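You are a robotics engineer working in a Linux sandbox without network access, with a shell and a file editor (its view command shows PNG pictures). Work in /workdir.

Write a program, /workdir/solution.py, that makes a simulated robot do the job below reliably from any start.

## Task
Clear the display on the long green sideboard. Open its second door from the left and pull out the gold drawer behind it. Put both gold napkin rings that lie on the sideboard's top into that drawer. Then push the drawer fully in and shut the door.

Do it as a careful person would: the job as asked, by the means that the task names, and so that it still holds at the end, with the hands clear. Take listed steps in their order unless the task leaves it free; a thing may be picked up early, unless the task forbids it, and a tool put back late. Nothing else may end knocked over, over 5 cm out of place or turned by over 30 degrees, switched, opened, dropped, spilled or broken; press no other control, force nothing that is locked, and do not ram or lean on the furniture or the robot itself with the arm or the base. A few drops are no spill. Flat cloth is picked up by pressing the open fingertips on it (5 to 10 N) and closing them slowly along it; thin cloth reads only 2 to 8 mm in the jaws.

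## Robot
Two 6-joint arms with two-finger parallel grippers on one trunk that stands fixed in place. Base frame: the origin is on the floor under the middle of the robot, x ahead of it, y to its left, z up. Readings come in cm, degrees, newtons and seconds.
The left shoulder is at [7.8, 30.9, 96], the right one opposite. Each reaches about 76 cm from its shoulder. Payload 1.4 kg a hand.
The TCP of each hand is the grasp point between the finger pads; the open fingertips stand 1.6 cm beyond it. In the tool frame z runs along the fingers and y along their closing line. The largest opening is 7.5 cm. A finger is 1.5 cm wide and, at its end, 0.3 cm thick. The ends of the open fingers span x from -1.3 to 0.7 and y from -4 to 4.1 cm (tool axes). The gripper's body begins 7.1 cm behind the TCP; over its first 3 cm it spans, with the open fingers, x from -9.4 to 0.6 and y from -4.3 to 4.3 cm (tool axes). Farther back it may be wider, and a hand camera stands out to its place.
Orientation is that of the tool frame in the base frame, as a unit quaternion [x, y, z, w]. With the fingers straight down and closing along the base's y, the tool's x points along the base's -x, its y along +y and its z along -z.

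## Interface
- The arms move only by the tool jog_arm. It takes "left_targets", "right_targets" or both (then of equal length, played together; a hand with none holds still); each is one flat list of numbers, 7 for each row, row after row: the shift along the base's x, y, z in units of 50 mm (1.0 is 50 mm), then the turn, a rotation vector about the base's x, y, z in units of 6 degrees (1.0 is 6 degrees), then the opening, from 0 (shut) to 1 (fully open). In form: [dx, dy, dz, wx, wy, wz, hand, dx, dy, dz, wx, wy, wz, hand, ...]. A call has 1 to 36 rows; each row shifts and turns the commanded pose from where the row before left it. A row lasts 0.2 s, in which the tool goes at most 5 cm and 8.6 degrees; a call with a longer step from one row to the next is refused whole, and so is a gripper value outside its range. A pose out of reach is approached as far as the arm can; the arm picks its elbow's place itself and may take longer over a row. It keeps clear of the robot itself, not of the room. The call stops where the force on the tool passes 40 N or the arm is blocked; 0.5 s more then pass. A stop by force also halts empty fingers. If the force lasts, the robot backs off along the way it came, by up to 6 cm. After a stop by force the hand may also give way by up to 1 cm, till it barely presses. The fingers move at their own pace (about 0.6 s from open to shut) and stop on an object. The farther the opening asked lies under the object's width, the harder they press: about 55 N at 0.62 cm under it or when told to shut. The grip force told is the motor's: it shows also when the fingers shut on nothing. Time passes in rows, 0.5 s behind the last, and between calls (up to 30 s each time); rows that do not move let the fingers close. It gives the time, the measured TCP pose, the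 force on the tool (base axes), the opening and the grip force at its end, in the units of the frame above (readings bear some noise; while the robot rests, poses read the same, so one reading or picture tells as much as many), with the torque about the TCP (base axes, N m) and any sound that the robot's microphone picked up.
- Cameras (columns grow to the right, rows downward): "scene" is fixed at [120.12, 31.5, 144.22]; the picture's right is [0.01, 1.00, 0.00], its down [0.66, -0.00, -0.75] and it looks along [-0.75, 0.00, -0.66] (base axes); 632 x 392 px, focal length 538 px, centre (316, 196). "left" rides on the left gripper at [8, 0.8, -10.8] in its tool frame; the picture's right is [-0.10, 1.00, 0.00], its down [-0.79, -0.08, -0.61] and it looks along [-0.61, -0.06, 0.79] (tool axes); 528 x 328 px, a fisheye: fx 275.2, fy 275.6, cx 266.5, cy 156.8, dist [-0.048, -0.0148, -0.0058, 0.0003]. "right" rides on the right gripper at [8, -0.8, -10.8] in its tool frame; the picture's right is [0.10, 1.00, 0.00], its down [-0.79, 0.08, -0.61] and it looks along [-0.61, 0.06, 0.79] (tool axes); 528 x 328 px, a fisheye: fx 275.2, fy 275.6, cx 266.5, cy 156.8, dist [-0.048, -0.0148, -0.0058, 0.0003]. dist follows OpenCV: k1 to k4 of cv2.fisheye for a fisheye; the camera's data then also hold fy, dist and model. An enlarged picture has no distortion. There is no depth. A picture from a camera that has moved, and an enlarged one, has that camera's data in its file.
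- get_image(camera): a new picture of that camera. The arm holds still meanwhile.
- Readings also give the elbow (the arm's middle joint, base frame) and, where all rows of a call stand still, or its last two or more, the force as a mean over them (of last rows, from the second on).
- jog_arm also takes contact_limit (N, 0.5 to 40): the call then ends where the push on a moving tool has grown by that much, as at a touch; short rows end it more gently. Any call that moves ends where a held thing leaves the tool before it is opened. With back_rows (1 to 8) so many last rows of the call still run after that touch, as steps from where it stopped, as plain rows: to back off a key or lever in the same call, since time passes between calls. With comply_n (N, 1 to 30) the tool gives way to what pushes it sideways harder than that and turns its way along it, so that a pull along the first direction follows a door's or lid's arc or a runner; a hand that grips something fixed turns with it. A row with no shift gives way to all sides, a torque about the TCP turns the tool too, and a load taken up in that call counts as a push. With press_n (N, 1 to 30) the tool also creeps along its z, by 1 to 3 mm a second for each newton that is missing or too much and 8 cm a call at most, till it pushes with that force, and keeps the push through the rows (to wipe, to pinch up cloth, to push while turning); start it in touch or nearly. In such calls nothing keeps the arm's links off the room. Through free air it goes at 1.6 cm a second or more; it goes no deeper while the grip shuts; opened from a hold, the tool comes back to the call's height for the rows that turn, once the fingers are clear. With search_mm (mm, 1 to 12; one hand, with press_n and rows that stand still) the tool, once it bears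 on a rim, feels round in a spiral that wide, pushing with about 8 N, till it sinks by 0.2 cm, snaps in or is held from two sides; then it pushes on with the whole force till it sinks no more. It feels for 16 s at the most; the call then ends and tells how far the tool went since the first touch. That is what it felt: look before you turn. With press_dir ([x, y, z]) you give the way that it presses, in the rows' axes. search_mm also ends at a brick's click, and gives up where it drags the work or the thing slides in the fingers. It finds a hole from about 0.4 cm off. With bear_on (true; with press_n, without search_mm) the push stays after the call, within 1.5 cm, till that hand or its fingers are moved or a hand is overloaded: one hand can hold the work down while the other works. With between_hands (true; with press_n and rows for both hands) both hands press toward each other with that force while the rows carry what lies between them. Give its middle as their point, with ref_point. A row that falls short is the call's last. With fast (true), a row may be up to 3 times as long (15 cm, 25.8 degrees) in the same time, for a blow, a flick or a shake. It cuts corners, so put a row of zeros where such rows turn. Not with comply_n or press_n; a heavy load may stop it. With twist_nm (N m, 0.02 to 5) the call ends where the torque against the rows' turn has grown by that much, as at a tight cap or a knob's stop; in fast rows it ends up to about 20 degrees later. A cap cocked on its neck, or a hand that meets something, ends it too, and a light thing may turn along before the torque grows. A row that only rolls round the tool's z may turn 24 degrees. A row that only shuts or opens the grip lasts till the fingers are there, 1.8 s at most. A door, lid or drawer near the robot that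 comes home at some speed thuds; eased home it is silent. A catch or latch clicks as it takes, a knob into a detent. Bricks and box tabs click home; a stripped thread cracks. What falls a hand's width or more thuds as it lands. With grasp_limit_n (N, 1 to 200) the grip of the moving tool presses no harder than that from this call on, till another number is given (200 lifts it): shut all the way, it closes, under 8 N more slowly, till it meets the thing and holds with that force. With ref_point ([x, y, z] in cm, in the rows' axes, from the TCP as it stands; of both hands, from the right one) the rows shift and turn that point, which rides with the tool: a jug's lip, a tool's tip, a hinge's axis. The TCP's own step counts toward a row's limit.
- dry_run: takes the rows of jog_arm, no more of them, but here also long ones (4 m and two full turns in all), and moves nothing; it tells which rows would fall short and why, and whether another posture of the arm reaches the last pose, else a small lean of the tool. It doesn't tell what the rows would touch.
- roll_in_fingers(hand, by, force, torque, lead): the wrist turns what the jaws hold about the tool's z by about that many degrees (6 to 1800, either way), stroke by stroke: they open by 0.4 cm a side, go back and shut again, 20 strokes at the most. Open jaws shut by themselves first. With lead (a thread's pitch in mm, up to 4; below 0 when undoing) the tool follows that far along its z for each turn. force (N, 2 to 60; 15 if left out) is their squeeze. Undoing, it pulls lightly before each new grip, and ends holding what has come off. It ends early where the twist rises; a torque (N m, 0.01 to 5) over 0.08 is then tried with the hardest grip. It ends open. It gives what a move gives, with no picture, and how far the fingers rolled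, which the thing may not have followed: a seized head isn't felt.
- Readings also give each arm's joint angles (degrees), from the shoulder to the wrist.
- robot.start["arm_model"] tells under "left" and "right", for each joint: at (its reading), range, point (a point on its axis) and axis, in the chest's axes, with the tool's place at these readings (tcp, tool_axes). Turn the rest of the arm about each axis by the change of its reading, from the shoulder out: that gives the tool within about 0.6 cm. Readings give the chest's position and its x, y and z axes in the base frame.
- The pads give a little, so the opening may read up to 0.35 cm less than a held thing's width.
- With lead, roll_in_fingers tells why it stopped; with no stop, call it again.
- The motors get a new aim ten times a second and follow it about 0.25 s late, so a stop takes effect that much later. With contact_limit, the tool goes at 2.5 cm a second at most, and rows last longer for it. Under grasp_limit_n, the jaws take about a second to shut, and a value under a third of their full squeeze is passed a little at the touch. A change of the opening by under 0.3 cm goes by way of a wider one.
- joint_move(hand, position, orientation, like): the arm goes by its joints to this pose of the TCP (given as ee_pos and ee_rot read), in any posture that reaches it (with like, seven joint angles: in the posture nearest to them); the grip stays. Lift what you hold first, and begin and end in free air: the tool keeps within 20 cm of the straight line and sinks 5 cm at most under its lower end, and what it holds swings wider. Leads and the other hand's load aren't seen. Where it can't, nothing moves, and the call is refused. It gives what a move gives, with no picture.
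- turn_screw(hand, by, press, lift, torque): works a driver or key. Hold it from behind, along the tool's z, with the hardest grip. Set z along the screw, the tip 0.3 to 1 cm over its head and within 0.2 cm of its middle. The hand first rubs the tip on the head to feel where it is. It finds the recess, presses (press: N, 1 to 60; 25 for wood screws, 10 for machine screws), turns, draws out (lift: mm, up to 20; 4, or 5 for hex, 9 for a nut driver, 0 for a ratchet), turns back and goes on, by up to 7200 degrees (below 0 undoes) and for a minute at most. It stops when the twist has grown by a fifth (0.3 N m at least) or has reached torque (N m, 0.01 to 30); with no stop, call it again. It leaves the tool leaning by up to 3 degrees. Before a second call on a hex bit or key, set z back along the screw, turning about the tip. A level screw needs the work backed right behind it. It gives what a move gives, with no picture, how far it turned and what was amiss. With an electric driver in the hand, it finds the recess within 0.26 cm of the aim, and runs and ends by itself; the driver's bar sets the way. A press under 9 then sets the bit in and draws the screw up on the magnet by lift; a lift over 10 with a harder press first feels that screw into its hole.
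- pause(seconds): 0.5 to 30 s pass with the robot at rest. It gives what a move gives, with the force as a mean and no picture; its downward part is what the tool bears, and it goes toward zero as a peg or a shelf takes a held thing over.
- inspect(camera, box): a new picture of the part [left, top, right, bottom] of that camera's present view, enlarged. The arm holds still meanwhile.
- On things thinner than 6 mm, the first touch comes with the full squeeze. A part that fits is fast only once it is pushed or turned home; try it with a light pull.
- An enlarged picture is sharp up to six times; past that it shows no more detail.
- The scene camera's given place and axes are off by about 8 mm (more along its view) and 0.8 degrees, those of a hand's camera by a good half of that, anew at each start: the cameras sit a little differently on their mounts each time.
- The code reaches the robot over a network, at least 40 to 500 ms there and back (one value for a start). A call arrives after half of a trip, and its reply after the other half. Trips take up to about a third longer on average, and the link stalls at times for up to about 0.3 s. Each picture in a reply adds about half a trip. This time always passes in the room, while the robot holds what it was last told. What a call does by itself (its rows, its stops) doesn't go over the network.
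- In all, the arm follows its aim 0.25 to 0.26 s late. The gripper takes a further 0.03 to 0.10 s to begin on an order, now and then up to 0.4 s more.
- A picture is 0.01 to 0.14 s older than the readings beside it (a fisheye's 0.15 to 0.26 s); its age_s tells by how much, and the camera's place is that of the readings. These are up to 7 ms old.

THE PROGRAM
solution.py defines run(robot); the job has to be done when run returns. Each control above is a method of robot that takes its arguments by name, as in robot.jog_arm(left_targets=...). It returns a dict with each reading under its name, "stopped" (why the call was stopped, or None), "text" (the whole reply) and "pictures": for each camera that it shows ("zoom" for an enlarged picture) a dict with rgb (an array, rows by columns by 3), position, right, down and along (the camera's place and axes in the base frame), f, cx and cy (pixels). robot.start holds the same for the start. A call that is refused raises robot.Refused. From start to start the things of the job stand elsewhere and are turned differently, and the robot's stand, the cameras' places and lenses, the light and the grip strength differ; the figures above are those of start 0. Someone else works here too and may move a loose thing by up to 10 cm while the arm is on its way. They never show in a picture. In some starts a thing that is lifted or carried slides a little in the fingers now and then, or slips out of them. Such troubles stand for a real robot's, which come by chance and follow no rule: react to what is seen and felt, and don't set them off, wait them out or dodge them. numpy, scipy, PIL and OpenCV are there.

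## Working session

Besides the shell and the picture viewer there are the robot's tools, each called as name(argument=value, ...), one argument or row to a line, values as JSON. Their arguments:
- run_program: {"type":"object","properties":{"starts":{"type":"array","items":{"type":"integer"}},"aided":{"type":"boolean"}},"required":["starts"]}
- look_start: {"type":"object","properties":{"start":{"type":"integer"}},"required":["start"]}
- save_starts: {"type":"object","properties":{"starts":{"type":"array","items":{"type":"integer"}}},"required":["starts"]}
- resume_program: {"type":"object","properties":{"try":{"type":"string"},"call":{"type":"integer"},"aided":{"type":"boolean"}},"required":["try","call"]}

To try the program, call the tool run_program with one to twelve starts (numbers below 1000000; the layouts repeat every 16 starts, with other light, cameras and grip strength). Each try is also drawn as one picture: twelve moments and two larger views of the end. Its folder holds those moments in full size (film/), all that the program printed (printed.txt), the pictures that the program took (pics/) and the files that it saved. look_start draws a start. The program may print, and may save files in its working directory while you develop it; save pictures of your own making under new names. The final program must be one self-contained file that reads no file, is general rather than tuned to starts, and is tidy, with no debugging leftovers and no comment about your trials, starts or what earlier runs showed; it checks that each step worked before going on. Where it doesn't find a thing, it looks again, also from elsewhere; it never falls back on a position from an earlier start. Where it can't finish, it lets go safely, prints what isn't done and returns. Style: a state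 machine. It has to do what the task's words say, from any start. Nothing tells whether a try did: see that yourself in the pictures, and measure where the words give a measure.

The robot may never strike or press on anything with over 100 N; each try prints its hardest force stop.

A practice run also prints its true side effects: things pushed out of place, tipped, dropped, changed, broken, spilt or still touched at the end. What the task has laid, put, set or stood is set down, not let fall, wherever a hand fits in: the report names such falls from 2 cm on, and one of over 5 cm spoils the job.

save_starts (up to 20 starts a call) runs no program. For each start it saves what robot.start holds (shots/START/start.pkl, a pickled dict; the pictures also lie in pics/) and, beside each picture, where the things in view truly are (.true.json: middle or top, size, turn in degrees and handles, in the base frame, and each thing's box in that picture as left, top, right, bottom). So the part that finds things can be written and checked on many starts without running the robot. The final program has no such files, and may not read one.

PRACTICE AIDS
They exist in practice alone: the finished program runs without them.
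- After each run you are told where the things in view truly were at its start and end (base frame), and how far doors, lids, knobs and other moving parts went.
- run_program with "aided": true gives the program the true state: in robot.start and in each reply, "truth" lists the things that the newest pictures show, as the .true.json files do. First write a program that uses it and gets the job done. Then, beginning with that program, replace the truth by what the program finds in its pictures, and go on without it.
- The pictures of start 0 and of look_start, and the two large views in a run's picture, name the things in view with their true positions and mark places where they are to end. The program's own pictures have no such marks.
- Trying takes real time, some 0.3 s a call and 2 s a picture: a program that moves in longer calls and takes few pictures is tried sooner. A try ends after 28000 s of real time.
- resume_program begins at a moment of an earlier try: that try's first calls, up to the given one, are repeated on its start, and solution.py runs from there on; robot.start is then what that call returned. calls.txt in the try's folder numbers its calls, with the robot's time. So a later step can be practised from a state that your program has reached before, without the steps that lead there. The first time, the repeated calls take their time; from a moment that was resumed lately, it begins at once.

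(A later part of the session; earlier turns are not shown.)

```bash
mkdir -p /workdir/dev; cd /workdir; cat > dev/lib0.py <<'EOF'
import numpy as np, cv2, time, json, pickle
from scipy.spatial.transform import Rotation as Rot
from scipy.optimize import least_squares
np.set_printoptions(precision=2, suppress=True, linewidth=160)
Z=np.array([0,0,1.])
def unit(v):
    v=np.asarray(v,float); return v/np.linalg.norm(v)
def rot(axis,deg): return Rot.from_rotvec(unit(axis)*np.radians(deg)).as_matrix()
def frame(z,x):
    z=unit(z); x=np.asarray(x,float); x=unit(x-z*(x@z)); return np.column_stack([x,np.cross(z,x),z])
class Kin:
    IDX=[0,1,3,4,5,6]
    def __init__(s,start,side):
        m=start['arm_model'][side]; c=np.array(start['chest position']); A=np.array(start['chest axes']).T
        s.q0=np.array(m['at'])[s.IDX]; s.rng=np.array(m['range'])[s.IDX]
        s.pt=np.array(m['point'])[s.IDX]@A.T+c; s.ax=np.array([unit(a) for a in np.array(m['axis'])[s.IDX]@A.T])
        s.p0=A@np.array(m['tcp'])+c; s.R0=Rot.from_matrix(A@np.array(m['tool_axes']).T).as_matrix()
        s.K=[np.array([[0,-a[2],a[1]],[a[2],0,-a[0]],[-a[1],a[0],0]]) for a in s.ax]
    def fk(s,q,full=False):
        R=np.eye(3); t=np.zeros(3); P=[];A=[]
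        for i,d in enumerate(np.radians(q-s.q0)):
            P.append(R@s.pt[i]+t); A.append(R@s.ax[i])
            r=np.eye(3)+np.sin(d)*s.K[i]+(1-np.cos(d))*s.K[i]@s.K[i]
            t=t+R@(s.pt[i]-r@s.pt[i]); R=R@r
        if full: return R@s.p0+t,R@s.R0,np.array(P),np.array(A)
        return R@s.p0+t,R@s.R0
    def ik(s,p,R,q=None,margin=2,it=40):
        q=(s.q0 if q is None else q).copy()
        for _ in range(it):
            pp,RR,P,A=s.fk(q,True)
            e=np.r_[p-pp,20*Rot.from_matrix(R@RR.T).as_rotvec()]
            if np.linalg.norm(e)<0.02: break
            J=np.vstack([np.cross(A,pp-P).T,20*A.T])
            dq=np.degrees(np.linalg.solve(J.T@J+1.0*np.eye(6),J.T@e))
            dq*=min(1,25/np.abs(dq).max())
            q=np.clip(q+dq,s.rng[:,0]+margin,s.rng[:,1]-margin)
        return q,np.linalg.norm(e)
class Arm:
    def __init__(s,robot,side):
        s.r=robot; s.side=side; s.kin=Kin(robot.start,side); s.read(robot.start)
        s.cp=s.p.copy(); s.cR=s.R.copy(); s.g=min(1,s.w/7.5)
    def read(s,o):
        k=s.side; s.o=o
        s.p=np.array(o[k+'_ee_pos']); s.R=Rot.from_quat(o[k+'_ee_rot']).as_matrix(); s.f=np.array(o[k+'_contact_force']); s.w=o[k+'_width']; s.q=np.array(o[k+'_joint angles'])[Kin.IDX]
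    def rows(s,way,step=3.0,turn=6.0):
        out=[];p,R=s.cp,s.cR
        for P,Q,g in way:
            d=P-p; w=np.degrees(Rot.from_matrix(Q@R.T).as_rotvec())
            n=int(max(1,np.ceil(np.linalg.norm(d)/step),np.ceil(np.linalg.norm(w)/turn)))
            out+=[list(d/n/5)+list(w/n/6)+[g]]*n; p,R=P,Q
        return out
    def go(s,p=None,R=None,g=None,step=3.0,turn=6.0,tag='',**kw):
        return s.path([(s.cp if p is None else np.array(p,float),s.cR if R is None else R,s.g if g is None else g)],step,turn,tag,**kw)
    def path(s,way,step=3.0,turn=6.0,tag='',**kw):
        rows=s.rows(way,step,turn)
        for i in range(0,len(rows),36):
            o=s.r.jog_arm(**{s.side+'_targets':[float(x) for r in rows[i:i+36] for x in r]},**kw); s.read(o)
            if o['stopped']: break
        s.cp,s.cR,s.g=way[-1]
        print(f"[{o['time']:.1f}] {s.side} {tag} cmd",s.cp,'err',s.p-s.cp,'rerr',np.degrees(Rot.from_matrix(s.R@s.cR.T).as_rotvec()),'F',s.f,'w',s.w,'q',s.q,o['stopped'] or '')
        if o['stopped']: s.cp,s.cR=s.p.copy(),s.R.copy(); print(o['text'])
        return o
def board(truth):
    d=[t for t in truth if t['name']=='second sideboard door'][0]
    h=np.array(d['handles'][0]);pv=np.array(d['pivot'])
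    a=np.arctan2(*(pv-h)[[1,0]])-np.arctan2(2.0,46.8)
    a=np.radians(np.round(np.degrees(a)/45)*45)
    B=np.array([[np.cos(a),-np.sin(a),0],[np.sin(a),np.cos(a),0],[0,0,1]])
    return np.array([h[0],h[1],0]),B
EOF
cat > dev/e1.py <<'EOF'
def run(robot):
    print(robot.start.keys()); print(robot.start['truth'])
    tr=robot.start['truth']; tr=tr['things'] if isinstance(tr,dict) else tr
    O,B=board(tr); W=lambda *v:O+B@np.array(v,float); D=lambda *v:B@np.array(v,float)
    L=Arm(robot,'left')
    o=L.go(L.cp,tag='null'); print(o['text']); print(o.keys(), o['pictures'].keys())
    o=L.go(L.cp+[2,0,0]);
    o=L.go(L.cp); o=L.go(L.cp); o=L.go(L.cp)
    # look along the front
    L.go(W(3,-8,84),frame(D(0,0,-1),D(-1,0,0)))
    L.go(W(3,-7,76),frame(D(0,0,-1),D(-1,0,0)))
    o=robot.get_image(camera='left'); print(o['text'])
    o=robot.inspect(camera='left',box=[264,0,528,164]); print(o['text']); print({k:v for k,v in o['pictures']['zoom'].items() if k!='rgb'})
    L.go(W(3,-9,70),frame(D(0,0,-1),D(-1,0,0)))
    o=robot.get_image(camera='left')
    o=robot.inspect(camera='left',box=[264,0,528,200])
    L.go(W(0,-12,78),frame(D(0,0,-1),D(-1,0,0)))
    L.go(W(0,-12,78),frame(D(0,0,-1),D(0,-1,0)))
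    o=robot.get_image(camera='left')
    o=robot.inspect(camera='left',box=[164,100,364,260])
    o=robot.inspect(camera='scene',box=[410,140,510,210]); print({k:v for k,v in o['pictures']['zoom'].items() if k!='rgb'})
    print(robot.dry_run(left_targets=[0,0,1,0,0,0,1,10,0,0,0,0,0,1])['text'])
EOF
cat dev/lib0.py dev/e1.py > solution.py
```

```text
(no output)
```

run_program(
  starts=[0],
  aided=true,
)

```text
start 0: the program ran to its end; ended at 13 s after 18 calls; force stops 0; side effects: none; picture: runs/003_start0/film.png
truly, at the start (base frame, cm): second sideboard door middle [57.3, 61.7, 48.4], turned to 0.0 degrees (shut 0.0, open 100.0); napkin ring middle [34.4, 69.8, 77.2], turned -10.0 degrees; napkin ring middle [27.8, 76.1, 77.2], turned 69.0 degrees; small marble obelisk middle [19.3, 82.0, 80.5], turned 0.0 degrees
truly, at the end (base frame, cm): second sideboard door middle [57.3, 61.7, 48.4], turned to 0.0 degrees (shut 0.0, open 100.0); napkin ring middle [34.4, 69.8, 77.2], turned -10.0 degrees; napkin ring middle [27.8, 76.1, 77.2], turned 69.0 degrees; small marble obelisk middle [19.3, 82.0, 80.5], turned 0.0 degrees; first sideboard door middle [5.7, 61.7, 48.4], turned to 0.0 degrees (shut 0.0, open 108.0)
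truly, parts that move: second sideboard door turns from 0 (shut) to 100 (open) degrees: 0 at the start, 0 to 0 on the way, 0 at the end; first sideboard door turns from 0 (shut) to 108 (open) degrees: 0 at the start, 0 to 0 on the way, 0 at the end
.0, 0.0, 0.0], [0.0, 1.0, 0.0], [0.0, 0.0, 1.0]]
dict_keys(['stopped', 'text', 'time', 'left_ee_pos', 'left_ee_rot', 'left_contact_force', 'left_mean force', 'left_torque', 'left_width', 'left_grip_force', 'left_joint angles', 'left_elbow', 'right_ee_pos', 'right_ee_rot', 'right_contact_force', 'right_mean force', 'right_torque', 'right_width', 'right_grip_force', 'right_joint angles', 'right_elbow', "left joints allow a turn about the tool's z of", 'chest position', 'chest axes', 'truth', 'pictures']) dict_keys([])
[1.5] left  cmd [34.45 45.85 94.13] err [-0.06  0.06 -0.05] rerr [ 0.   -0.34 -0.12] F [-7.3 -2.8 -2.8] w 7.5 q [-25.8  20.3  89.4  69.8  90.3 -25.6] 
[2.3] left  cmd [34.45 45.85 94.13] err [-0.04  0.07 -0.05] rerr [ 0.12 -0.34 -0.12] F [-4.9 -1.1 -1. ] w 7.5 q [-25.8  20.3  89.4  69.7  90.3 -25.6] 
[3.0] left  cmd [34.45 45.85 94.13] err [-0.04  0.07 -0.04] rerr [ 0.12 -0.34 -0.12] F [-4.8 -0.9 -1.7] w 7.5 q [-25.8  20.3  89.4  69.7  90.3 -25.6] 
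[3.8] left  cmd [34.45 45.85 94.13] err [-0.04  0.07 -0.04] rerr [ 0.12 -0.34 -0.12] F [-3.5 -1.6 -2.3] w 7.5 q [-25.8  20.3  89.4  69.7  90.3 -25.6] 
[5.4] left  cmd [38.2 51.3 84. ] err [-0.48 -0.42  0.52] rerr [0.23 0.34 0.23] F [-4.9 -3.7  0. ] w 7.5 q [-29.9  37.4  85.9  56.9  90.4 -29.7] 
[6.5] left  cmd [38.2 52.3 76. ] err [0.14 0.04 0.73] rerr [ 0.69 -0.46  0.23] F [-0.8 -0.8  2. ] w 7.5 q [-31.2  46.8  88.7  43.8  90.4 -31. ] 
taken
0.88 times; it has an f, cx and cy of its own
{'position': array([30.28, 52.96, 87.48]), 'right': array([0.09, 1.  , 0.01]), 'down': array([ 0.78, -0.08,  0.62]), 'along': array([ 0.61, -0.05, -0.79]), 'f': 241.1, 'cx': 10.8, 'cy': 516.9, 'age_s': 0.215}
[7.8] left  cmd [38.2 50.3 70. ] err [0.25 0.61 0.67] rerr [ 0.69 -0.34  0.  ] F [-0.6  0.9  2.9] w 7.5 q [-29.4  53.8  91.9  33.6  90.4 -29.4] 
[9.3] left  cmd [35.2 47.3 78. ] err [-0.05 -0.15 -0.39] rerr [0.23 0.34 0.  ] F [ 4.4  2.1 -2.6] w 7.5 q [-26.9  36.9 104.8  38.5  90.3 -26.9] 
[12.9] left  cmd [35.2 47.3 78. ] err [-0.03 -0.3  -0.35] rerr [-0.32  0.65 -0.49] F [ 3.7  2.1 -1.6] w 7.5 q [-36.2  34.7 108.6  37.4  90.1  53.3] 
{'position': array([120.12,  31.5 , 144.22]), 'right': array([0.01, 1.  , 0.  ]), 'down': array([ 0.66, -0.  , -0.75]), 'along': array([-0.75,  0.  , -0.66]), 'f': 3015.6, 'cx': -490.4, 'cy': 313.6, 'age_s': 0.123}
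left hand would fall short: row 2 (row 2: joint 4 at its end (1 is at the shoulder); short by 30.9 cm and 0.0 degrees; no clear posture reaches the last pose from here)
```

```bash
cd /workdir/runs/003_start0; ls -R . | head -60; head -c 3000 printed.txt; cat calls.txt | cut -c1-200; cd /workdir; cat > dev/mont.py <<'EOF'
import sys
from PIL import Image,ImageDraw
out,cols=sys.argv[1],int(sys.argv[2]); fs=sys.argv[3:]
ims=[Image.open(f).convert('RGB') for f in fs]
w=max(i.width for i in ims);h=max(i.height for i in ims)
M=Image.new('RGB',(w*cols,h*((len(ims)+cols-1)//cols)))
for k,(i,f) in enumerate(zip(ims,fs)):
    ImageDraw.Draw(i).text((4,4),f.replace('runs/','').replace('pics/','')[-40:],fill='red'); M.paste(i,((k%cols)*w,(k//cols)*h))
M.save(out)
EOF
python3 dev/mont.py v/a.png 3 $(ls runs/003_start0/pics/*.png | grep -v 000_)
```

```text
.:
calls.txt
film
film.png
pics
printed.txt
solution.py

./film:
00_0s.png
01_0s.png
02_5s.png
03_5s.png
04_5s.png
05_5s.png
06_13s.png
07_13s.png
08_13s.png
09_13s.png
10_13s.png
11_13s.png

./pics:
000_left.json
000_left.png
000_right.json
000_right.png
000_scene.json
000_scene.png
009_left.json
009_left.png
010_zoom.json
010_zoom.png
012_left.json
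012_left.png
013_zoom.json
013_zoom.png
017_left.json
017_left.png
018_zoom.json
018_zoom.png
019_zoom.json
019_zoom.png
dict_keys(['stopped', 'text', 'time', 'left_ee_pos', 'left_ee_rot', 'left_contact_force', 'left_torque', 'left_width', 'left_grip_force', 'left_joint angles', 'left_elbow', 'right_ee_pos', 'right_ee_rot', 'right_contact_force', 'right_torque', 'right_width', 'right_grip_force', 'right_joint angles', 'right_elbow', 'chest position', 'chest axes', 'truth', 'pictures', 'arm_model'])
[{'name': 'second sideboard door', 'centre': [57.3, 61.7, 48.4], 'handles': [[35.2, 59.3, 73.5]], 'moves': 'turns', 'axis': [0.0, 0.0, 1.0], 'pivot': [82.0, 61.3, 0.0], 'now': 0.0, 'shut_open': [0.0, 100.0]}, {'name': 'napkin ring', 'centre': [34.4, 69.8, 77.2], 'size': [4.4, 4.4, 2.5], 'yaw': -10.0, 'tilt': 0, 'foot_top_z': [76.0, 78.5]}, {'name': 'napkin ring', 'centre': [27.8, 76.1, 77.2], 'size': [4.4, 4.4, 2.5], 'yaw': 69.0, 'tilt': 0, 'foot_top_z': [76.0, 78.5]}, {'name': 'small marble obelisk', 'centre': [19.3, 82.0, 80.5], 'size': [4.5, 4.5, 9.0], 'yaw': 0.0, 'tilt': 0, 'foot_top_z': [76.0, 85.0]}]
[0.8] left null cmd [32.45 45.85 94.13] err [0. 0. 0.] rerr [-0.    0.   -0.11] F [-0.2  0.8  0.1] w 7.5 q [-27.1  16.7  94.2  68.9  90.4 -26.8] 
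time: 0.8
left_ee_pos: [32.45, 45.85, 94.13]
left_ee_rot: [-0.002, 1.0, 0.004, 0.0]
left_contact_force: [-0.2, 0.8, 0.1]
left_mean force: [-0.17, 0.06, -0.24]
left_torque: [0.01, 0.01, -0.02]
left_width: 7.5
left_grip_force: 0.0
left_joint angles: [-27.1, 16.7, 0.0, 94.2, 68.9, 90.4, -26.8]
left_elbow: [14.51, 34.41, 121.28]
right_ee_pos: [27.01, 3.96, 94.24]
right_ee_rot: [-0.003, 1.0, 0.0, 0.003]
right_contact_force: [-0.2, -0.5, -0.4]
right_mean force: [0.15, 0.11, -0.02]
right_torque: [-0.02, 0.02, 0.03]
right_width: 7.5
right_grip_force: 0.1
right_joint angles: [53.3, 34.9, 0.0, 67.5, 77.4, 90.3, 53.0]
right_elbow: [16.19, -16.3, 117.7]
left joints allow a turn about the tool's z of: [90.0, -150.0]
chest position: [-0.02, 0.01, 95.99]
chest axes: [[1.0, 0.0, 0.0], [0.0, 1.0, 0.0], [0.0, 0.0, 1.0]]
dict_keys(['stopped', 'text', 'time', 'left_ee_pos', 'left_ee_rot', 'left_contact_force', 'left_mean force', 'left_torque', 'left_width', 'left_grip_force', 'left_joint angles', 'left_elbow', 'right_ee_pos', 'right_ee_rot', 'right_contact_force', 'right_mean force', 'right_torque', 'right_width', 'right_grip_force', 'right_joint angles', 'right_elbow', "left joints allow a turn about the tool's z of", 'chest position', 'chest axes', 'truth', 'pictures']) dict_keys([])
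[1.5] left  cmd [34.45 45.85 94.13] err [-0.06  0.06 -0.05] rerr [ 0.   -0.34 -0.12] F [-7.3 -2.8 -2.8] w 7.5 q [-25.8  20.3  89.4  69.8  90.3 -25.6] 
[2.3] left  cmd [34.45 45.85 94.13] err [-0.04  0.07 -0.05] rerr [ 0.12 -0.34 -0.12] F [-4.9 -1.1 -1. ] w 7.5 q [-25.8  20.3  89.4  69.7  90.3 -25.6] 
[3.0] left  cmd [34.45 45.85 94.13] err [-0.04  0.07 -0.04] rerr [ 0.12 -0.34 -0.12] F [-4.8 -0.9 -1.7] w 7.5 q [-25.8  20.3  89.4  69.7  90.3 -25.6] 
[3.8] left  cmd [34.45 45.85 94.13] err [-0.04  0.07 -0.04] rerr [ 0.12 -0.34 -0.12] F [-3.5 -1.6 -2.3] w 7.5 q [-25.1 0.8 s jog_arm
2 1.5 s jog_arm
3 2.3 s jog_arm
4 3.0 s jog_arm
5 3.8 s jog_arm
6 5.4 s jog_arm
7 6.5 s jog_arm
8 6.6 s get_image
9 6.6 s inspect
10 7.8 s jog_arm
11 7.9 s get_image
12 8.0 s inspect
13 9.3 s jog_arm
14 12.9 s jog_arm
15 12.9 s get_image
16 13.0 s inspect
17 13.1 s inspect
18 13.2 s dry_run
```

View /workdir/v/a.png

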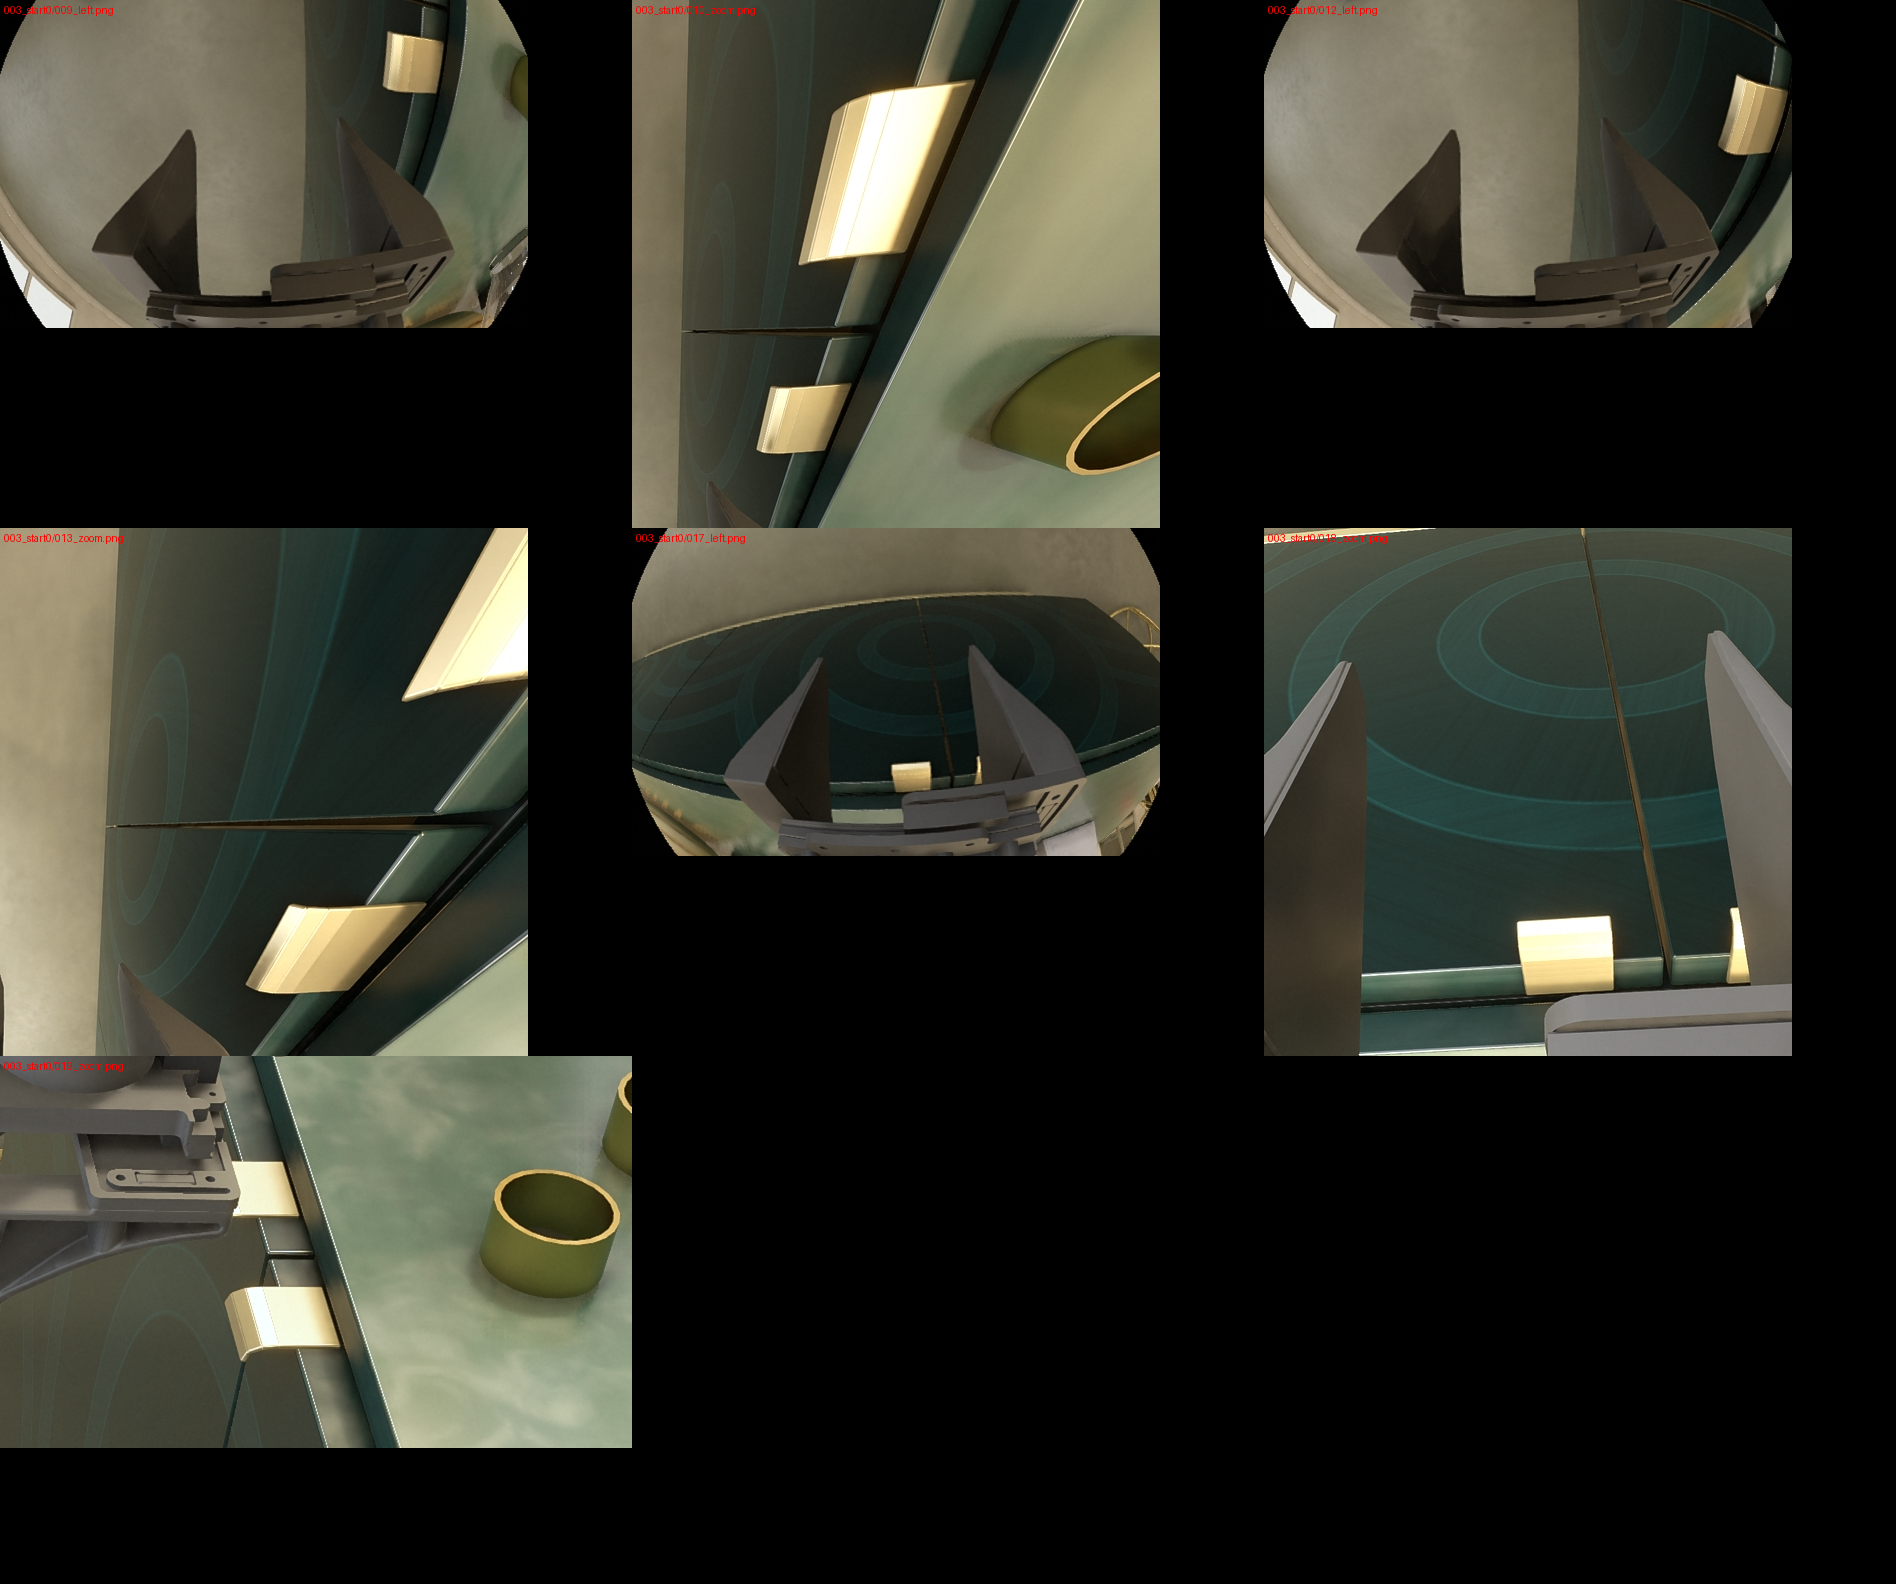

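View /workdir/runs/003_start0/film.png

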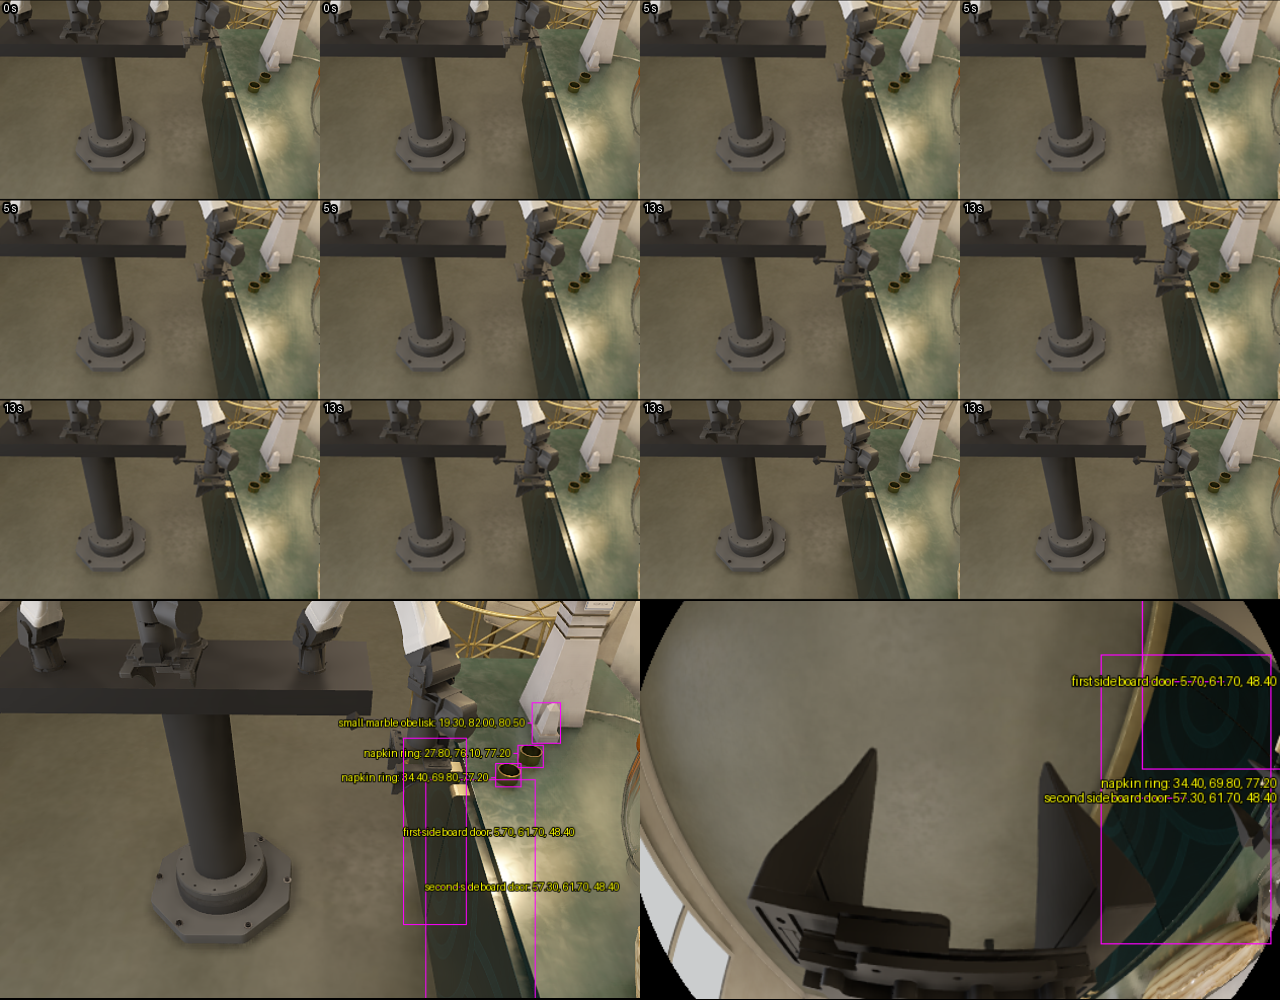

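```bash
cd /workdir; cat > dev/m1.py <<'EOF'
import sys; sys.path.insert(0,'dev')
from lib0 import *
c=json.load(open('runs/003_start0/pics/019_zoom.json'))
def ray(c,x,y): return unit(np.array(c['along'])+np.array(c['right'])*(x-c['cx'])/c['f']+np.array(c['down'])*(y-c['cy'])/c['f'])
c.update(right=[0.0057,1,0],down=[0.6641,-0.0038,-0.7476],along=[-0.7476,0.0043,-0.6641])
P=np.array(c['position'])
r0=ray(c,557,151); r1=unit(np.array([34.4,69.8,78.5])-P)
C=Rot.from_rotvec(np.cross(r0,r1)).as_matrix(); print(np.degrees(np.linalg.norm(np.cross(r0,r1))))
def atz(x,y,z): r=C@ray(c,x,y); return P+r*(z-P[2])/r[2]-[35.2,59.3,0]
def atu(x,y,u): r=C@ray(c,x,y); return P+r*(35.2+u-P[0])/r[0]-[35.2,59.3,0]
for z in (73.5,74,74.5):
  print(z,[atz(*p,z) for p in [(322,231),(340,290),(281,105),(298,159),(268,203),(327,391),(313,203)]])
print('top edge',atz(272,0,76),atz(399,391,76))
print('ring',atz(495,141,78.5),atz(619,160,78.5),atz(501,141,78.5))
for p in [(340,290),(300,291),(275,290),(258,293),(243,303)]: print(atu(*p,1.8))
for p in [(322,231),(260,231),(240,234),(226,245)]: print(atu(*p,-1.8))
EOF
python3 dev/m1.py
cat > dev/reach.py <<'EOF'
import sys; sys.path.insert(0,'dev')
from lib0 import *
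seen=set()
for s in range(16):
    st=pickle.load(open(f'shots/{s}/start.pkl','rb'))
    O,B=board(json.load(open(f'shots/{s}/pics/000_scene.true.json'))['things'])
    key=tuple(np.round(O))
    if key in seen: continue
    seen.add(key); print('start',s,O,'base in board',B.T@-O)
    for side in ('left','right'):
        k=Kin(st,side)
        for tilt in (0,30,45,60,75,90):
            out='';q=None
            for th in range(0,101,10):
                T=rot(Z,th); p=np.array([46.8,2,0])+T@np.array([-46.8,-2,73.5]); t=np.radians(tilt)
                R=T@frame([0,np.sin(t),-np.cos(t)],[0,-np.cos(t),-np.sin(t)])
                q,e=k.ik(O+B@p,B@R,q)
                if e>.3:
                    q2,e2=k.ik(O+B@p,B@R,None,it=80)
                    if e2<e:q,e=q2,e2
                out+='#' if e<.3 else '.'
            print('  ',side,tilt,out,end='')
        print()
EOF
python3 dev/reach.py
```

```text
1.0673147002209609
73.5 [array([-2.38,  3.3 , 73.5 ]), array([ 1.03,  3.24, 73.5 ]), array([-10.24,   3.33,  73.5 ]), array([-6.77,  3.29, 73.5 ]), array([-4.05,  1.61, 73.5 ]), array([ 6.52,  1.61, 73.5 ]), array([-4.06,  3.31, 73.5 ])]
74 [array([-1.77,  3.08, 74.  ]), array([ 1.62,  3.02, 74.  ]), array([-9.57,  3.11, 74.  ]), array([-6.13,  3.07, 74.  ]), array([-3.43,  1.4 , 74.  ]), array([ 7.08,  1.41, 74.  ]), array([-3.43,  3.09, 74.  ])]
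74.5 [array([-1.15,  2.86, 74.5 ]), array([ 2.21,  2.8 , 74.5 ]), array([-8.9 ,  2.89, 74.5 ]), array([-5.48,  2.85, 74.5 ]), array([-2.8 ,  1.19, 74.5 ]), array([ 7.63,  1.2 , 74.5 ]), array([-2.8 ,  2.87, 74.5 ])]
top edge [-13.84   3.25  76.  ] [ 9.29  3.02 76.  ]
ring [-1.38  8.42 78.5 ] [-0.28 12.58 78.5 ] [-1.38  8.64 78.5 ]
[ 1.8   2.96 74.15]
[ 1.8   1.52 74.1 ]
[ 1.8   0.61 74.14]
[ 1.8   0.02 74.  ]
[ 1.8  -0.45 73.52]
[-1.8   3.09 73.97]
[-1.8   0.79 73.97]
[-1.8   0.07 73.82]
[-1.8  -0.36 73.29]
start 0 [35.2 59.3  0. ] base in board [-35.2 -59.3   0. ]
   left 0 ####.......   left 30 ###........   left 45 ###........   left 60 ##.........   left 75 ##.........   left 90 ...........
   right 0 ...........   right 30 ...........   right 45 ...........   right 60 ...........   right 75 ...........   right 90 ...........
start 1 [45.6 45.3  0. ] base in board [ -0.21 -64.28   0.  ]
   left 0 #####......   left 30 ####.......   left 45 ####.......   left 60 ###........   left 75 .##........   left 90 ...........
   right 0 .....####..   right 30 ...######..   right 45 ...#####...   right 60 ..######...   right 75 ..#####....   right 90 ..##.......
start 2 [38.6 24.1  0. ] base in board [-10.25 -44.34   0.  ]
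   left 0 ###........   left 30 ###........   left 45 ##.........   left 60 ##.........   left 75 #..........   left 90 ...........
   right 0 ..######...   right 30 .######....   right 45 #######....   right 60 ######.....   right 75 ##...#.....   right 90 #..........
start 3 [38.6 17.   0. ] base in board [-15.27 -39.32   0.  ]
   left 0 ###........   left 30 ##.........   left 45 ##.........   left 60 #..........   left 75 #..........   left 90 ...........
   right 0 .######....   right 30 #######....   right 45 ######.....   right 60 ######.....   right 75 ##..#......   right 90 ...........
start 6 [45.6 31.2  0. ] base in board [-10.18 -54.31   0.  ]
   left 0 ####.......   left 30 ###........   left 45 ###........   left 60 ##.........   left 75 ##.........   left 90 ...........
   right 0 ...#####...   right 30 ..######...   right 45 .######....   right 60 .######....   right 75 ######.....   right 90 ##.........
start 8 [45.6 38.2  0. ] base in board [ -5.23 -59.26   0.  ]
   left 0 #####......   left 30 ####.......   left 45 ###........   left 60 ###........   left 75 ##.........   left 90 ...........
   right 0 ....#####..   right 30 ...#####...   right 45 ..######...   right 60 .######....   right 75 .######....   right 90 .##........
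start 9 [30.2 44.3  0. ] base in board [-30.2 -44.3   0. ]
   left 0 ###........   left 30 ##.........   left 45 ##.........   left 60 #..........   left 75 #..........   left 90 ...........
   right 0 ...........   right 30 ...........   right 45 ...#.......   right 60 ..##.......   right 75 .###.......   right 90 .###.......
start 10 [64.3 19.7  0. ] base in board [ 19.7 -64.3   0. ]
   left 0 ..#####....   left 30 ######.....   left 45 #####......   left 60 #####......   left 75 ####.......   left 90 #..........
   right 0 ....#######   right 30 ...#######.   right 45 ..#####....   right 60 ..####..#..   right 75 .####......   right 90 .##........
start 11 [42.1 41.8  0. ] base in board [ -0.21 -59.33   0.  ]
   left 0 #####......   left 30 ####.......   left 45 ###........   left 60 ###........   left 75 .#.........   left 90 ...........
   right 0 ....#####..   right 30 ...######..   right 45 ..######...   right 60 ..######...   right 75 .######....   right 90 .##........
```

```bash
cd /workdir; cat > dev/e2.py <<'EOF'
def run(robot):
    O,B=board(robot.start['truth']); W=lambda *v:O+B@np.array(v,float); D=lambda *v:B@np.array(v,float)
    L=Arm(robot,'left'); Rr=Arm(robot,'right')
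    def dp(th,u,n,z): return O+B@(np.array([46.8,2,0])+rot(Z,th)@np.array([u-46.8,n-2,z]))
    def dR(th,t):
        t=np.radians(t); return B@rot(Z,th)@frame([0,np.sin(t),-np.cos(t)],[0,-np.cos(t),-np.sin(t)])
    L.go(W(0,-6,82),dR(0,35),g=0.8)
    L.go(W(0,-3,77.5),dR(0,35))
    robot.get_image(camera='left')
    L.go(W(0,-0.6,74.3),step=1,contact_limit=15)
    robot.get_image(camera='left'); robot.inspect(camera='scene',box=[360,110,480,200])
    L.go(g=0); L.go(g=0)
    robot.get_image(camera='left')
    for th in (1,2,3,5,10,15,20,25,30):
        o=L.go(dp(th,0,-0.6,74.3),dR(th,35),step=1,tag=f'door{th}')
        print([t['now'] for t in o['truth'] if 'now' in t])
    robot.get_image(camera='left')
    L.go(g=.8); L.go(L.cp+[0,0,10]); robot.get_image(camera='left'); robot.get_image(camera='scene')
    L.go(W(0,-15,90),dR(0,0))
    robot.get_image(camera='left')
    Rr.go(dp(30,5,9,85),dR(70,10),g=0)
    Rr.go(dp(30,5,9,71),step=2)
    for th in (40,50,60,70,80,90,100):
        o=Rr.go(dp(th,5,5,71),dR(70,10+(th-30)*.5),step=2,tag=f'push{th}')
        o=robot.get_image(camera='scene')
        print([t['now'] for t in o['truth'] if 'now' in t])
    Rr.go(Rr.cp+[-8,0,20])
    for p in [(20,-25,85),(20,-15,75),(10,-10,70)]:
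        L.go(W(*p),dR(0,0)); o=robot.get_image(camera='left'); print(o['truth'])
EOF
cat dev/lib0.py dev/e2.py > solution.py
```

```text
(no output)
```

run_program(
  starts=[1],
  aided=true,
)

```text
start 1: the program ran to its end; ended at 45 s after 48 calls; force stops 1, the hardest at 40 N; side effects: none; picture: runs/004_start1/film.png
truly, at the start (base frame, cm): second sideboard door middle [62.9, 31.3, 48.4], turned to 0.0 degrees (shut 0.0, open 100.0); napkin ring middle [67.1, 40.8, 77.2], turned -19.0 degrees; napkin ring middle [55.8, 57.9, 77.2], turned -105.0 degrees; small marble obelisk middle [51.9, 71.1, 80.5], turned -45.0 degrees
truly, at the end (base frame, cm): second sideboard door middle [60.3, 28.3, 48.4], turned to 9.4 degrees (shut 0.0, open 100.0); coaster drawer middle [78.3, 48.7, 64.8], slid to 0.0 (shut 0.0, open 28.0); napkin ring middle [67.1, 40.8, 77.2], turned -19.0 degrees; napkin ring middle [55.8, 57.9, 77.2], turned -105.0 degrees
truly, parts that move: second sideboard door turns from 0 (shut) to 100 (open) degrees: 0 at the start, 0 to 29.4 on the way, 9.4 at the end; first sideboard door turns from 0 (shut) to 108 (open) degrees: 0 at the start, 0 to 0 on the way, 0 at the end; coaster drawer slides from 0 (shut) to 280 (open) mm: 0 at the start, 0 to 0 on the way, 0 at the end
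size': [4.4, 4.4, 2.5], 'yaw': -19.0, 'tilt': 0, 'foot_top_z': [76.0, 78.5]}, {'name': 'napkin ring', 'centre': [55.8, 57.9, 77.2], 'size': [4.4, 4.4, 2.5], 'yaw': -105.0, 'tilt': 0, 'foot_top_z': [76.0, 78.5]}, {'name': 'tumbler', 'centre': [70.7, 46.7, 52.1], 'size': [8.0, 7.8, 9.2], 'yaw': -45.0, 'tilt': 0, 'foot_top_z': [47.5, 56.7]}, {'name': 'tumbler', 'centre': [77.8, 39.6, 52.1], 'size': [8.0, 7.8, 9.2], 'yaw': -45.0, 'tilt': 0, 'foot_top_z': [47.5, 56.7]}, {'name': 'tumbler', 'centre': [63.6, 53.7, 52.1], 'size': [8.0, 7.8, 9.2], 'yaw': -45.0, 'tilt': 0, 'foot_top_z': [47.5, 56.7]}]
[45.0] left  cmd [45.6  31.16 70.  ] err [ 3.56 -6.35  3.22] rerr [-1.21 -3.97  0.43] F [-1.7  1.1 -0.5] w 6.0 q [ 2.1 54.8 82.4 38.8 88.9 47.7] stopped in row 4 (left hand): the force on the tool passed its limit at 40 N (the readings are from after the stop); the commanded pose is now the measured one
time: 45.0
left_ee_pos: [49.16, 24.81, 73.22]
left_ee_rot: [-0.386, 0.922, -0.023, 0.028]
left_contact_force: [-1.7, 1.1, -0.5]
left_torque: [-0.04, -0.01, -0.03]
left_width: 6.0
left_grip_force: 0.0
left_joint angles: [2.1, 54.8, 0.0, 82.4, 38.8, 88.9, 47.7]
left_elbow: [29.5, 29.1, 111.2]
right_ee_pos: [40.2, -40.46, 81.61]
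right_ee_rot: [-0.182, 0.931, 0.31, -0.062]
right_contact_force: [0.4, 0.5, -0.1]
right_torque: [0.01, 0.01, -0.01]
right_width: 0.0
right_grip_force: 35.9
right_joint angles: [-23.2, 61.2, 0.0, 59.3, 87.7, 65.1, -51.8]
right_elbow: [29.11, -39.9, 108.7]
left joints allow a turn about the tool's z of: [170.0, -70.0]
chest position: [0.01, -0.0, 96.0]
chest axes: [[1.0, 0.0, 0.0], [0.0, 1.0, 0.0], [0.0, 0.0, 1.0]]
stops so far: 1, the hardest at 40 N
stopped in row 4 (left hand): the force on the tool passed its limit at 40 N (the readings are from after the stop); the commanded pose is now the measured one
[{'name': 'second sideboard door', 'centre': [60.1, 28.1, 48.4], 'handles': [[40.7, 38.8, 73.5]], 'moves': 'turns', 'axis': [0.0, 0.0, 1.0], 'pivot': [80.1, 13.7, 0.0], 'now': 10.0, 'shut_open': [0.0, 100.0]}, {'name': 'coaster drawer', 'centre': [78.3, 48.7, 64.8], 'handles': [[63.8, 34.3, 66.8]], 'moves': 'slides', 'axis': [-0.71, -0.71, 0.0], 'now': 0.0, 'shut_open': [0.0, 28.0]}, {'name': 'napkin ring', 'centre': [67.1, 40.8, 77.2], 'size': [4.4, 4.4, 2.5], 'yaw': -19.0, 'tilt': 0, 'foot_top_z': [76.0, 78.5]}, {'name': 'napkin ring', 'centre': [55.8, 57.9, 77.2], 'size': [4.4, 4.4, 2.5], 'yaw': -105.0, 'tilt': 0, 'foot_top_z': [76.0, 78.5]}]
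```

```bash
cd /workdir; grep -v "^\[{" runs/004_start1/printed.txt | cut -c1-200 | head -60; grep "^\[{" runs/004_start1/printed.txt | head -1; python3 dev/mont.py v/a.png 3 $(ls runs/004_start1/pics/*.png | grep -v 000_ | awk 'NR<=7 || NR==10|| NR>=14')
```

```text
[2.6] left  cmd [41.36 41.06 82.  ] err [0.01 0.05 0.51] rerr [-0.26 -0.25 -0.11] F [0.  0.2 3.1] w 6.0 q [-12.7  15.3 129.2   4.7 107.6  27.5] 
[3.6] left  cmd [43.48 43.18 77.5 ] err [-0.47 -0.15  0.12] rerr [-0.16  0.26  0.14] F [-3.  -1.5  1.8] w 6.0 q [-15.1  27.2 126.6  -4.7 106.7  25.4] 
[5.9] left  cmd [45.18 44.88 74.3 ] err [-0.2  -0.13  0.2 ] rerr [-0.19  0.25  0.24] F [-1.8 -1.   2.7] w 6.0 q [-16.9  36.2 121.1  -8.7 105.7  23.9] 
[7.1] left  cmd [45.18 44.88 74.3 ] err [-0.16 -0.15  0.22] rerr [-0.06  0.22 -0.11] F [ 0.3 -1.1  3.4] w 3.41 q [-16.8  36.2 121.1  -8.8 105.7  23.6] 
[7.8] left  cmd [45.18 44.88 74.3 ] err [-0.16 -0.15  0.22] rerr [-0.06  0.22 -0.11] F [-0.7 -0.8  1.5] w 3.41 q [-16.8  36.2 121.1  -8.8 105.7  23.6] 
[8.7] left door1 cmd [44.64 44.26 74.3 ] err [0.4  0.28 0.22] rerr [ 0.31 -0.01 -1.15] F [1.  2.7 0.9] w 3.41 q [-16.4  36.1 121.5  -9.4 106.2  23.8] 
[0.0, 0.0]
[9.5] left door2 cmd [44.11 43.64 74.3 ] err [0.5  0.4  0.22] rerr [ 0.98 -0.35 -1.34] F [1.1 1.8 0.9] w 3.41 q [-15.5  35.5 123.3 -10.6 107.5  25.1] 
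[0.8, 0.0]
[10.3] left door3 cmd [43.59 43.   74.3 ] err [0.67 0.58 0.24] rerr [ 1.32 -0.54 -1.51] F [6.5 2.5 0.7] w 3.41 q [-14.7  34.8 124.7 -11.3 108.5  26.3] 
[1.5, 0.0]
[11.4] left door5 cmd [42.58 41.71 74.3 ] err [0.57 0.56 0.21] rerr [ 1.29 -0.44 -1.4 ] F [2.2 2.7 0.1] w 3.41 q [-12.6  33.3 127.6 -11.3 110.8  30.1] 
[3.6, 0.0]
[12.9] left door10 cmd [40.28 38.34 74.3 ] err [0.41 0.47 0.2 ] rerr [ 1.34  0.04 -1.23] F [ 1.7  1.1 -0.6] w 3.41 q [ -6.7  30.1 132.8  -8.9 116.1  40.7] 
[8.8, 0.0]
[14.5] left door15 cmd [38.28 34.77 74.3 ] err [0.33 0.51 0.19] rerr [ 1.64  0.37 -1.16] F [2.9 0.7 1.2] w 3.41 q [  0.5  28.1 135.4  -3.2 121.   53.4] 
[13.8, 0.0]
[16.1] left door20 cmd [36.59 31.04 74.3 ] err [0.21 0.44 0.24] rerr [ 1.81  0.34 -1.26] F [2.4 1.3 0.4] w 3.41 q [  8.7  27.5 135.5   5.5 124.9  68.4] 
[18.9]
[17.7] left door25 cmd [35.24 27.18 74.3 ] err [-0.07  0.1   0.31] rerr [ 0.57  0.33 -1.39] F [-0.6  3.1  3.3] w 3.41 q [ 17.2  28.  133.   16.5 125.3  84.8] 
[24.5]
[19.2] left door30 cmd [34.23 23.22 74.3 ] err [-0.11  0.24  0.36] rerr [ 0.78  0.58 -1.5 ] F [-1.   2.4  2.9] w 3.4 q [ 25.1  31.  127.2  28.6 125.  100.6] 
[29.4]
[20.3] left  cmd [34.23 23.22 74.3 ] err [-0.03  0.15  0.34] rerr [ 0.55 -0.17 -0.38] F [-1.9  1.8  2.1] w 6.0 q [ 25.2  31.1 127.2  28.7 125.  102.1] 
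[21.7] left  cmd [34.23 23.22 84.3 ] err [-0.12  0.22 -1.91] rerr [ 0.9   0.69 -0.25] F [ 0.9  0.5 -0.7] w 6.0 q [ 25.1  18.7 122.2  47.  124.9 102.1] 
[24.1] left  cmd [34.99 34.69 90.  ] err [-0.14  0.03 -1.59] rerr [ 0.28 -0.38  0.28] F [-5.1 -1.6 -0.3] w 6.0 q [-13.7  15.7 108.9  55.   90.2  31.5] 
[25.8] right  cmd [41.54 31.2  85.  ] err [-11.55 -21.72   7.68] rerr [ -6.99   5.35 -92.14] F [-5.8 -8.7 -2.7] w 0.0 q [55.5 56.6 32.6 87.5 89.4 33. ] 
[27.8] right  cmd [41.54 31.2  71.  ] err [-11.5  -21.65   7.85] rerr [ -6.75   5.49 -92.01] F [0.6 0.  0.6] w 0.0 q [55.5 57.6 62.6 56.4 89.4 32.9] 
[29.6] right push40 cmd [38.73 20.25 71.  ] err [-11.92 -21.63   6.86] rerr [-11.49  12.17 -90.93] F [ 2.8  4.6 -1.4] w 0.0 q [ 48.4  36.1 105.5  34.3  84.7  25.9] 
[29.4, 0.0]
[31.0] right push50 cmd [38.2  12.97 71.  ] err [-11.83 -21.68   6.94] rerr [-14.88  19.56 -88.97] F [ 2.3  3.3 -1.9] w 0.0 q [ 37.9  26.8 122.1  26.9  79.   15.6] 
[29.4, 0.0]
[32.5] right push60 cmd [38.95  5.7  71.  ] err [-11.67 -21.57   7.06] rerr [-18.1   26.5  -86.59] F [ 1.8  1.7 -1.6] w 0.0 q [ 22.8  23.  129.1  27.   73.3   0.3] 
[29.4, 0.0]
[34.0] right push70 cmd [40.96 -1.32 71.  ] err [-11.89 -21.79   7.41] rerr [-21.04  32.83 -83.67] F [-4.2  2.2  1.7] w 0.0 q [  5.6  24.8 126.6  34.1  69.3 -18. ] 
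[29.4, 0.0]
[35.6] right push80 cmd [44.15 -7.9  71.  ] err [-11.91 -21.69   7.46] rerr [-24.02  39.27 -79.81] F [-6.4  2.4  1.3] w 0.0 q [ -8.3  33.9 113.3  46.4  67.1 -33.7] 
[29.4, 0.0]
[37.1] right push90 cmd [ 48.43 -13.81  71.  ] err [-11.92 -21.82   7.54] rerr [-26.8   45.25 -75.36] F [-7.4  4.5  1.7] w 0.0 q [-17.7  47.3  90.7  63.   66.1 -45. ] 
[29.4, 0.0]
[38.6] right push100 cmd [ 53.67 -18.9   71.  ] err [-11.71 -21.76   7.63] rerr [-29.65  50.98 -70.35] F [-9.   4.2  2.2] w 0.0 q [-22.5  68.4  51.8  87.2  65.1 -51.5] 
[29.4, 0.0]
[39.6] right  cmd [ 45.67 -18.9   91.  ] err [ -5.35 -21.62  -9.34] rerr [-29.57  51.68 -70.59] F [ 7.8 -3.6 -1.9] w 0.0 q [-23.2  61.2  59.2  87.7  65.1 -51.8] 
[41.8] left  cmd [42.06 13.48 85.  ] err [-0.13 -0.01 -1.34] rerr [-0.4  -0.54  0.03] F [-5.3  2.1  0.8] w 6.0 q [18.9 36.5 89.5 53.5 89.9 64. ] 
[43.5] left  cmd [49.14 20.55 75.  ] err [-0.34 -0.45 -0.8 ] rerr [-0.47 -0.07  0.03] F [-7.1 -0.2  3.8] w 6.0 q [ 8.2 57.2 75.2 47.5 89.5 53.3] 
[45.0] left  cmd [45.6  31.16 70.  ] err [ 3.56 -6.35  3.22] rerr [-1.21 -3.97  0.43] F [-1.7  1.1 -0.5] w 6.0 q [ 2.1 54.8 82.4 38.8 88.9 47.7] stopped in row 4 (left hand): the force on the tool pas
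time: 45.0
left_ee_pos: [49.16, 24.81, 73.22]
left_ee_rot: [-0.386, 0.922, -0.023, 0.028]
left_contact_force: [-1.7, 1.1, -0.5]
left_torque: [-0.04, -0.01, -0.03]
left_width: 6.0
left_grip_force: 0.0
left_joint angles: [2.1, 54.8, 0.0, 82.4, 38.8, 88.9, 47.7]
left_elbow: [29.5, 29.1, 111.2]
right_ee_pos: [40.2, -40.46, 81.61]
right_ee_rot: [-0.182, 0.931, 0.31, -0.062]
right_contact_force: [0.4, 0.5, -0.1]
right_torque: [0.01, 0.01, -0.01]
right_width: 0.0
[{'name': 'second sideboard door', 'centre': [56.5, 20.7, 48.4], 'handles': [[34.6, 24.3, 73.5]], 'moves': 'turns', 'axis': [0.0, 0.0, 1.0], 'pivot': [80.1, 13.7, 0.0], 'now': 29.4, 'shut_open': [0.0, 100.0]}, {'name': 'coaster drawer', 'centre': [78.3, 48.7, 64.8], 'handles': [[63.8, 34.3, 66.8]], 'moves': 'slides', 'axis': [-0.71, -0.71, 0.0], 'now': 0.0, 'shut_open': [0.0, 28.0]}, {'name': 'napkin ring', 'centre': [67.1, 40.8, 77.2], 'size': [4.4, 4.4, 2.5], 'yaw': -19.0, 'tilt': 0, 'foot_top_z': [76.0, 78.5]}, {'name': 'napkin ring', 'centre': [55.8, 57.9, 77.2], 'size': [4.4, 4.4, 2.5], 'yaw': -105.0, 'tilt': 0, 'foot_top_z': [76.0, 78.5]}]
```

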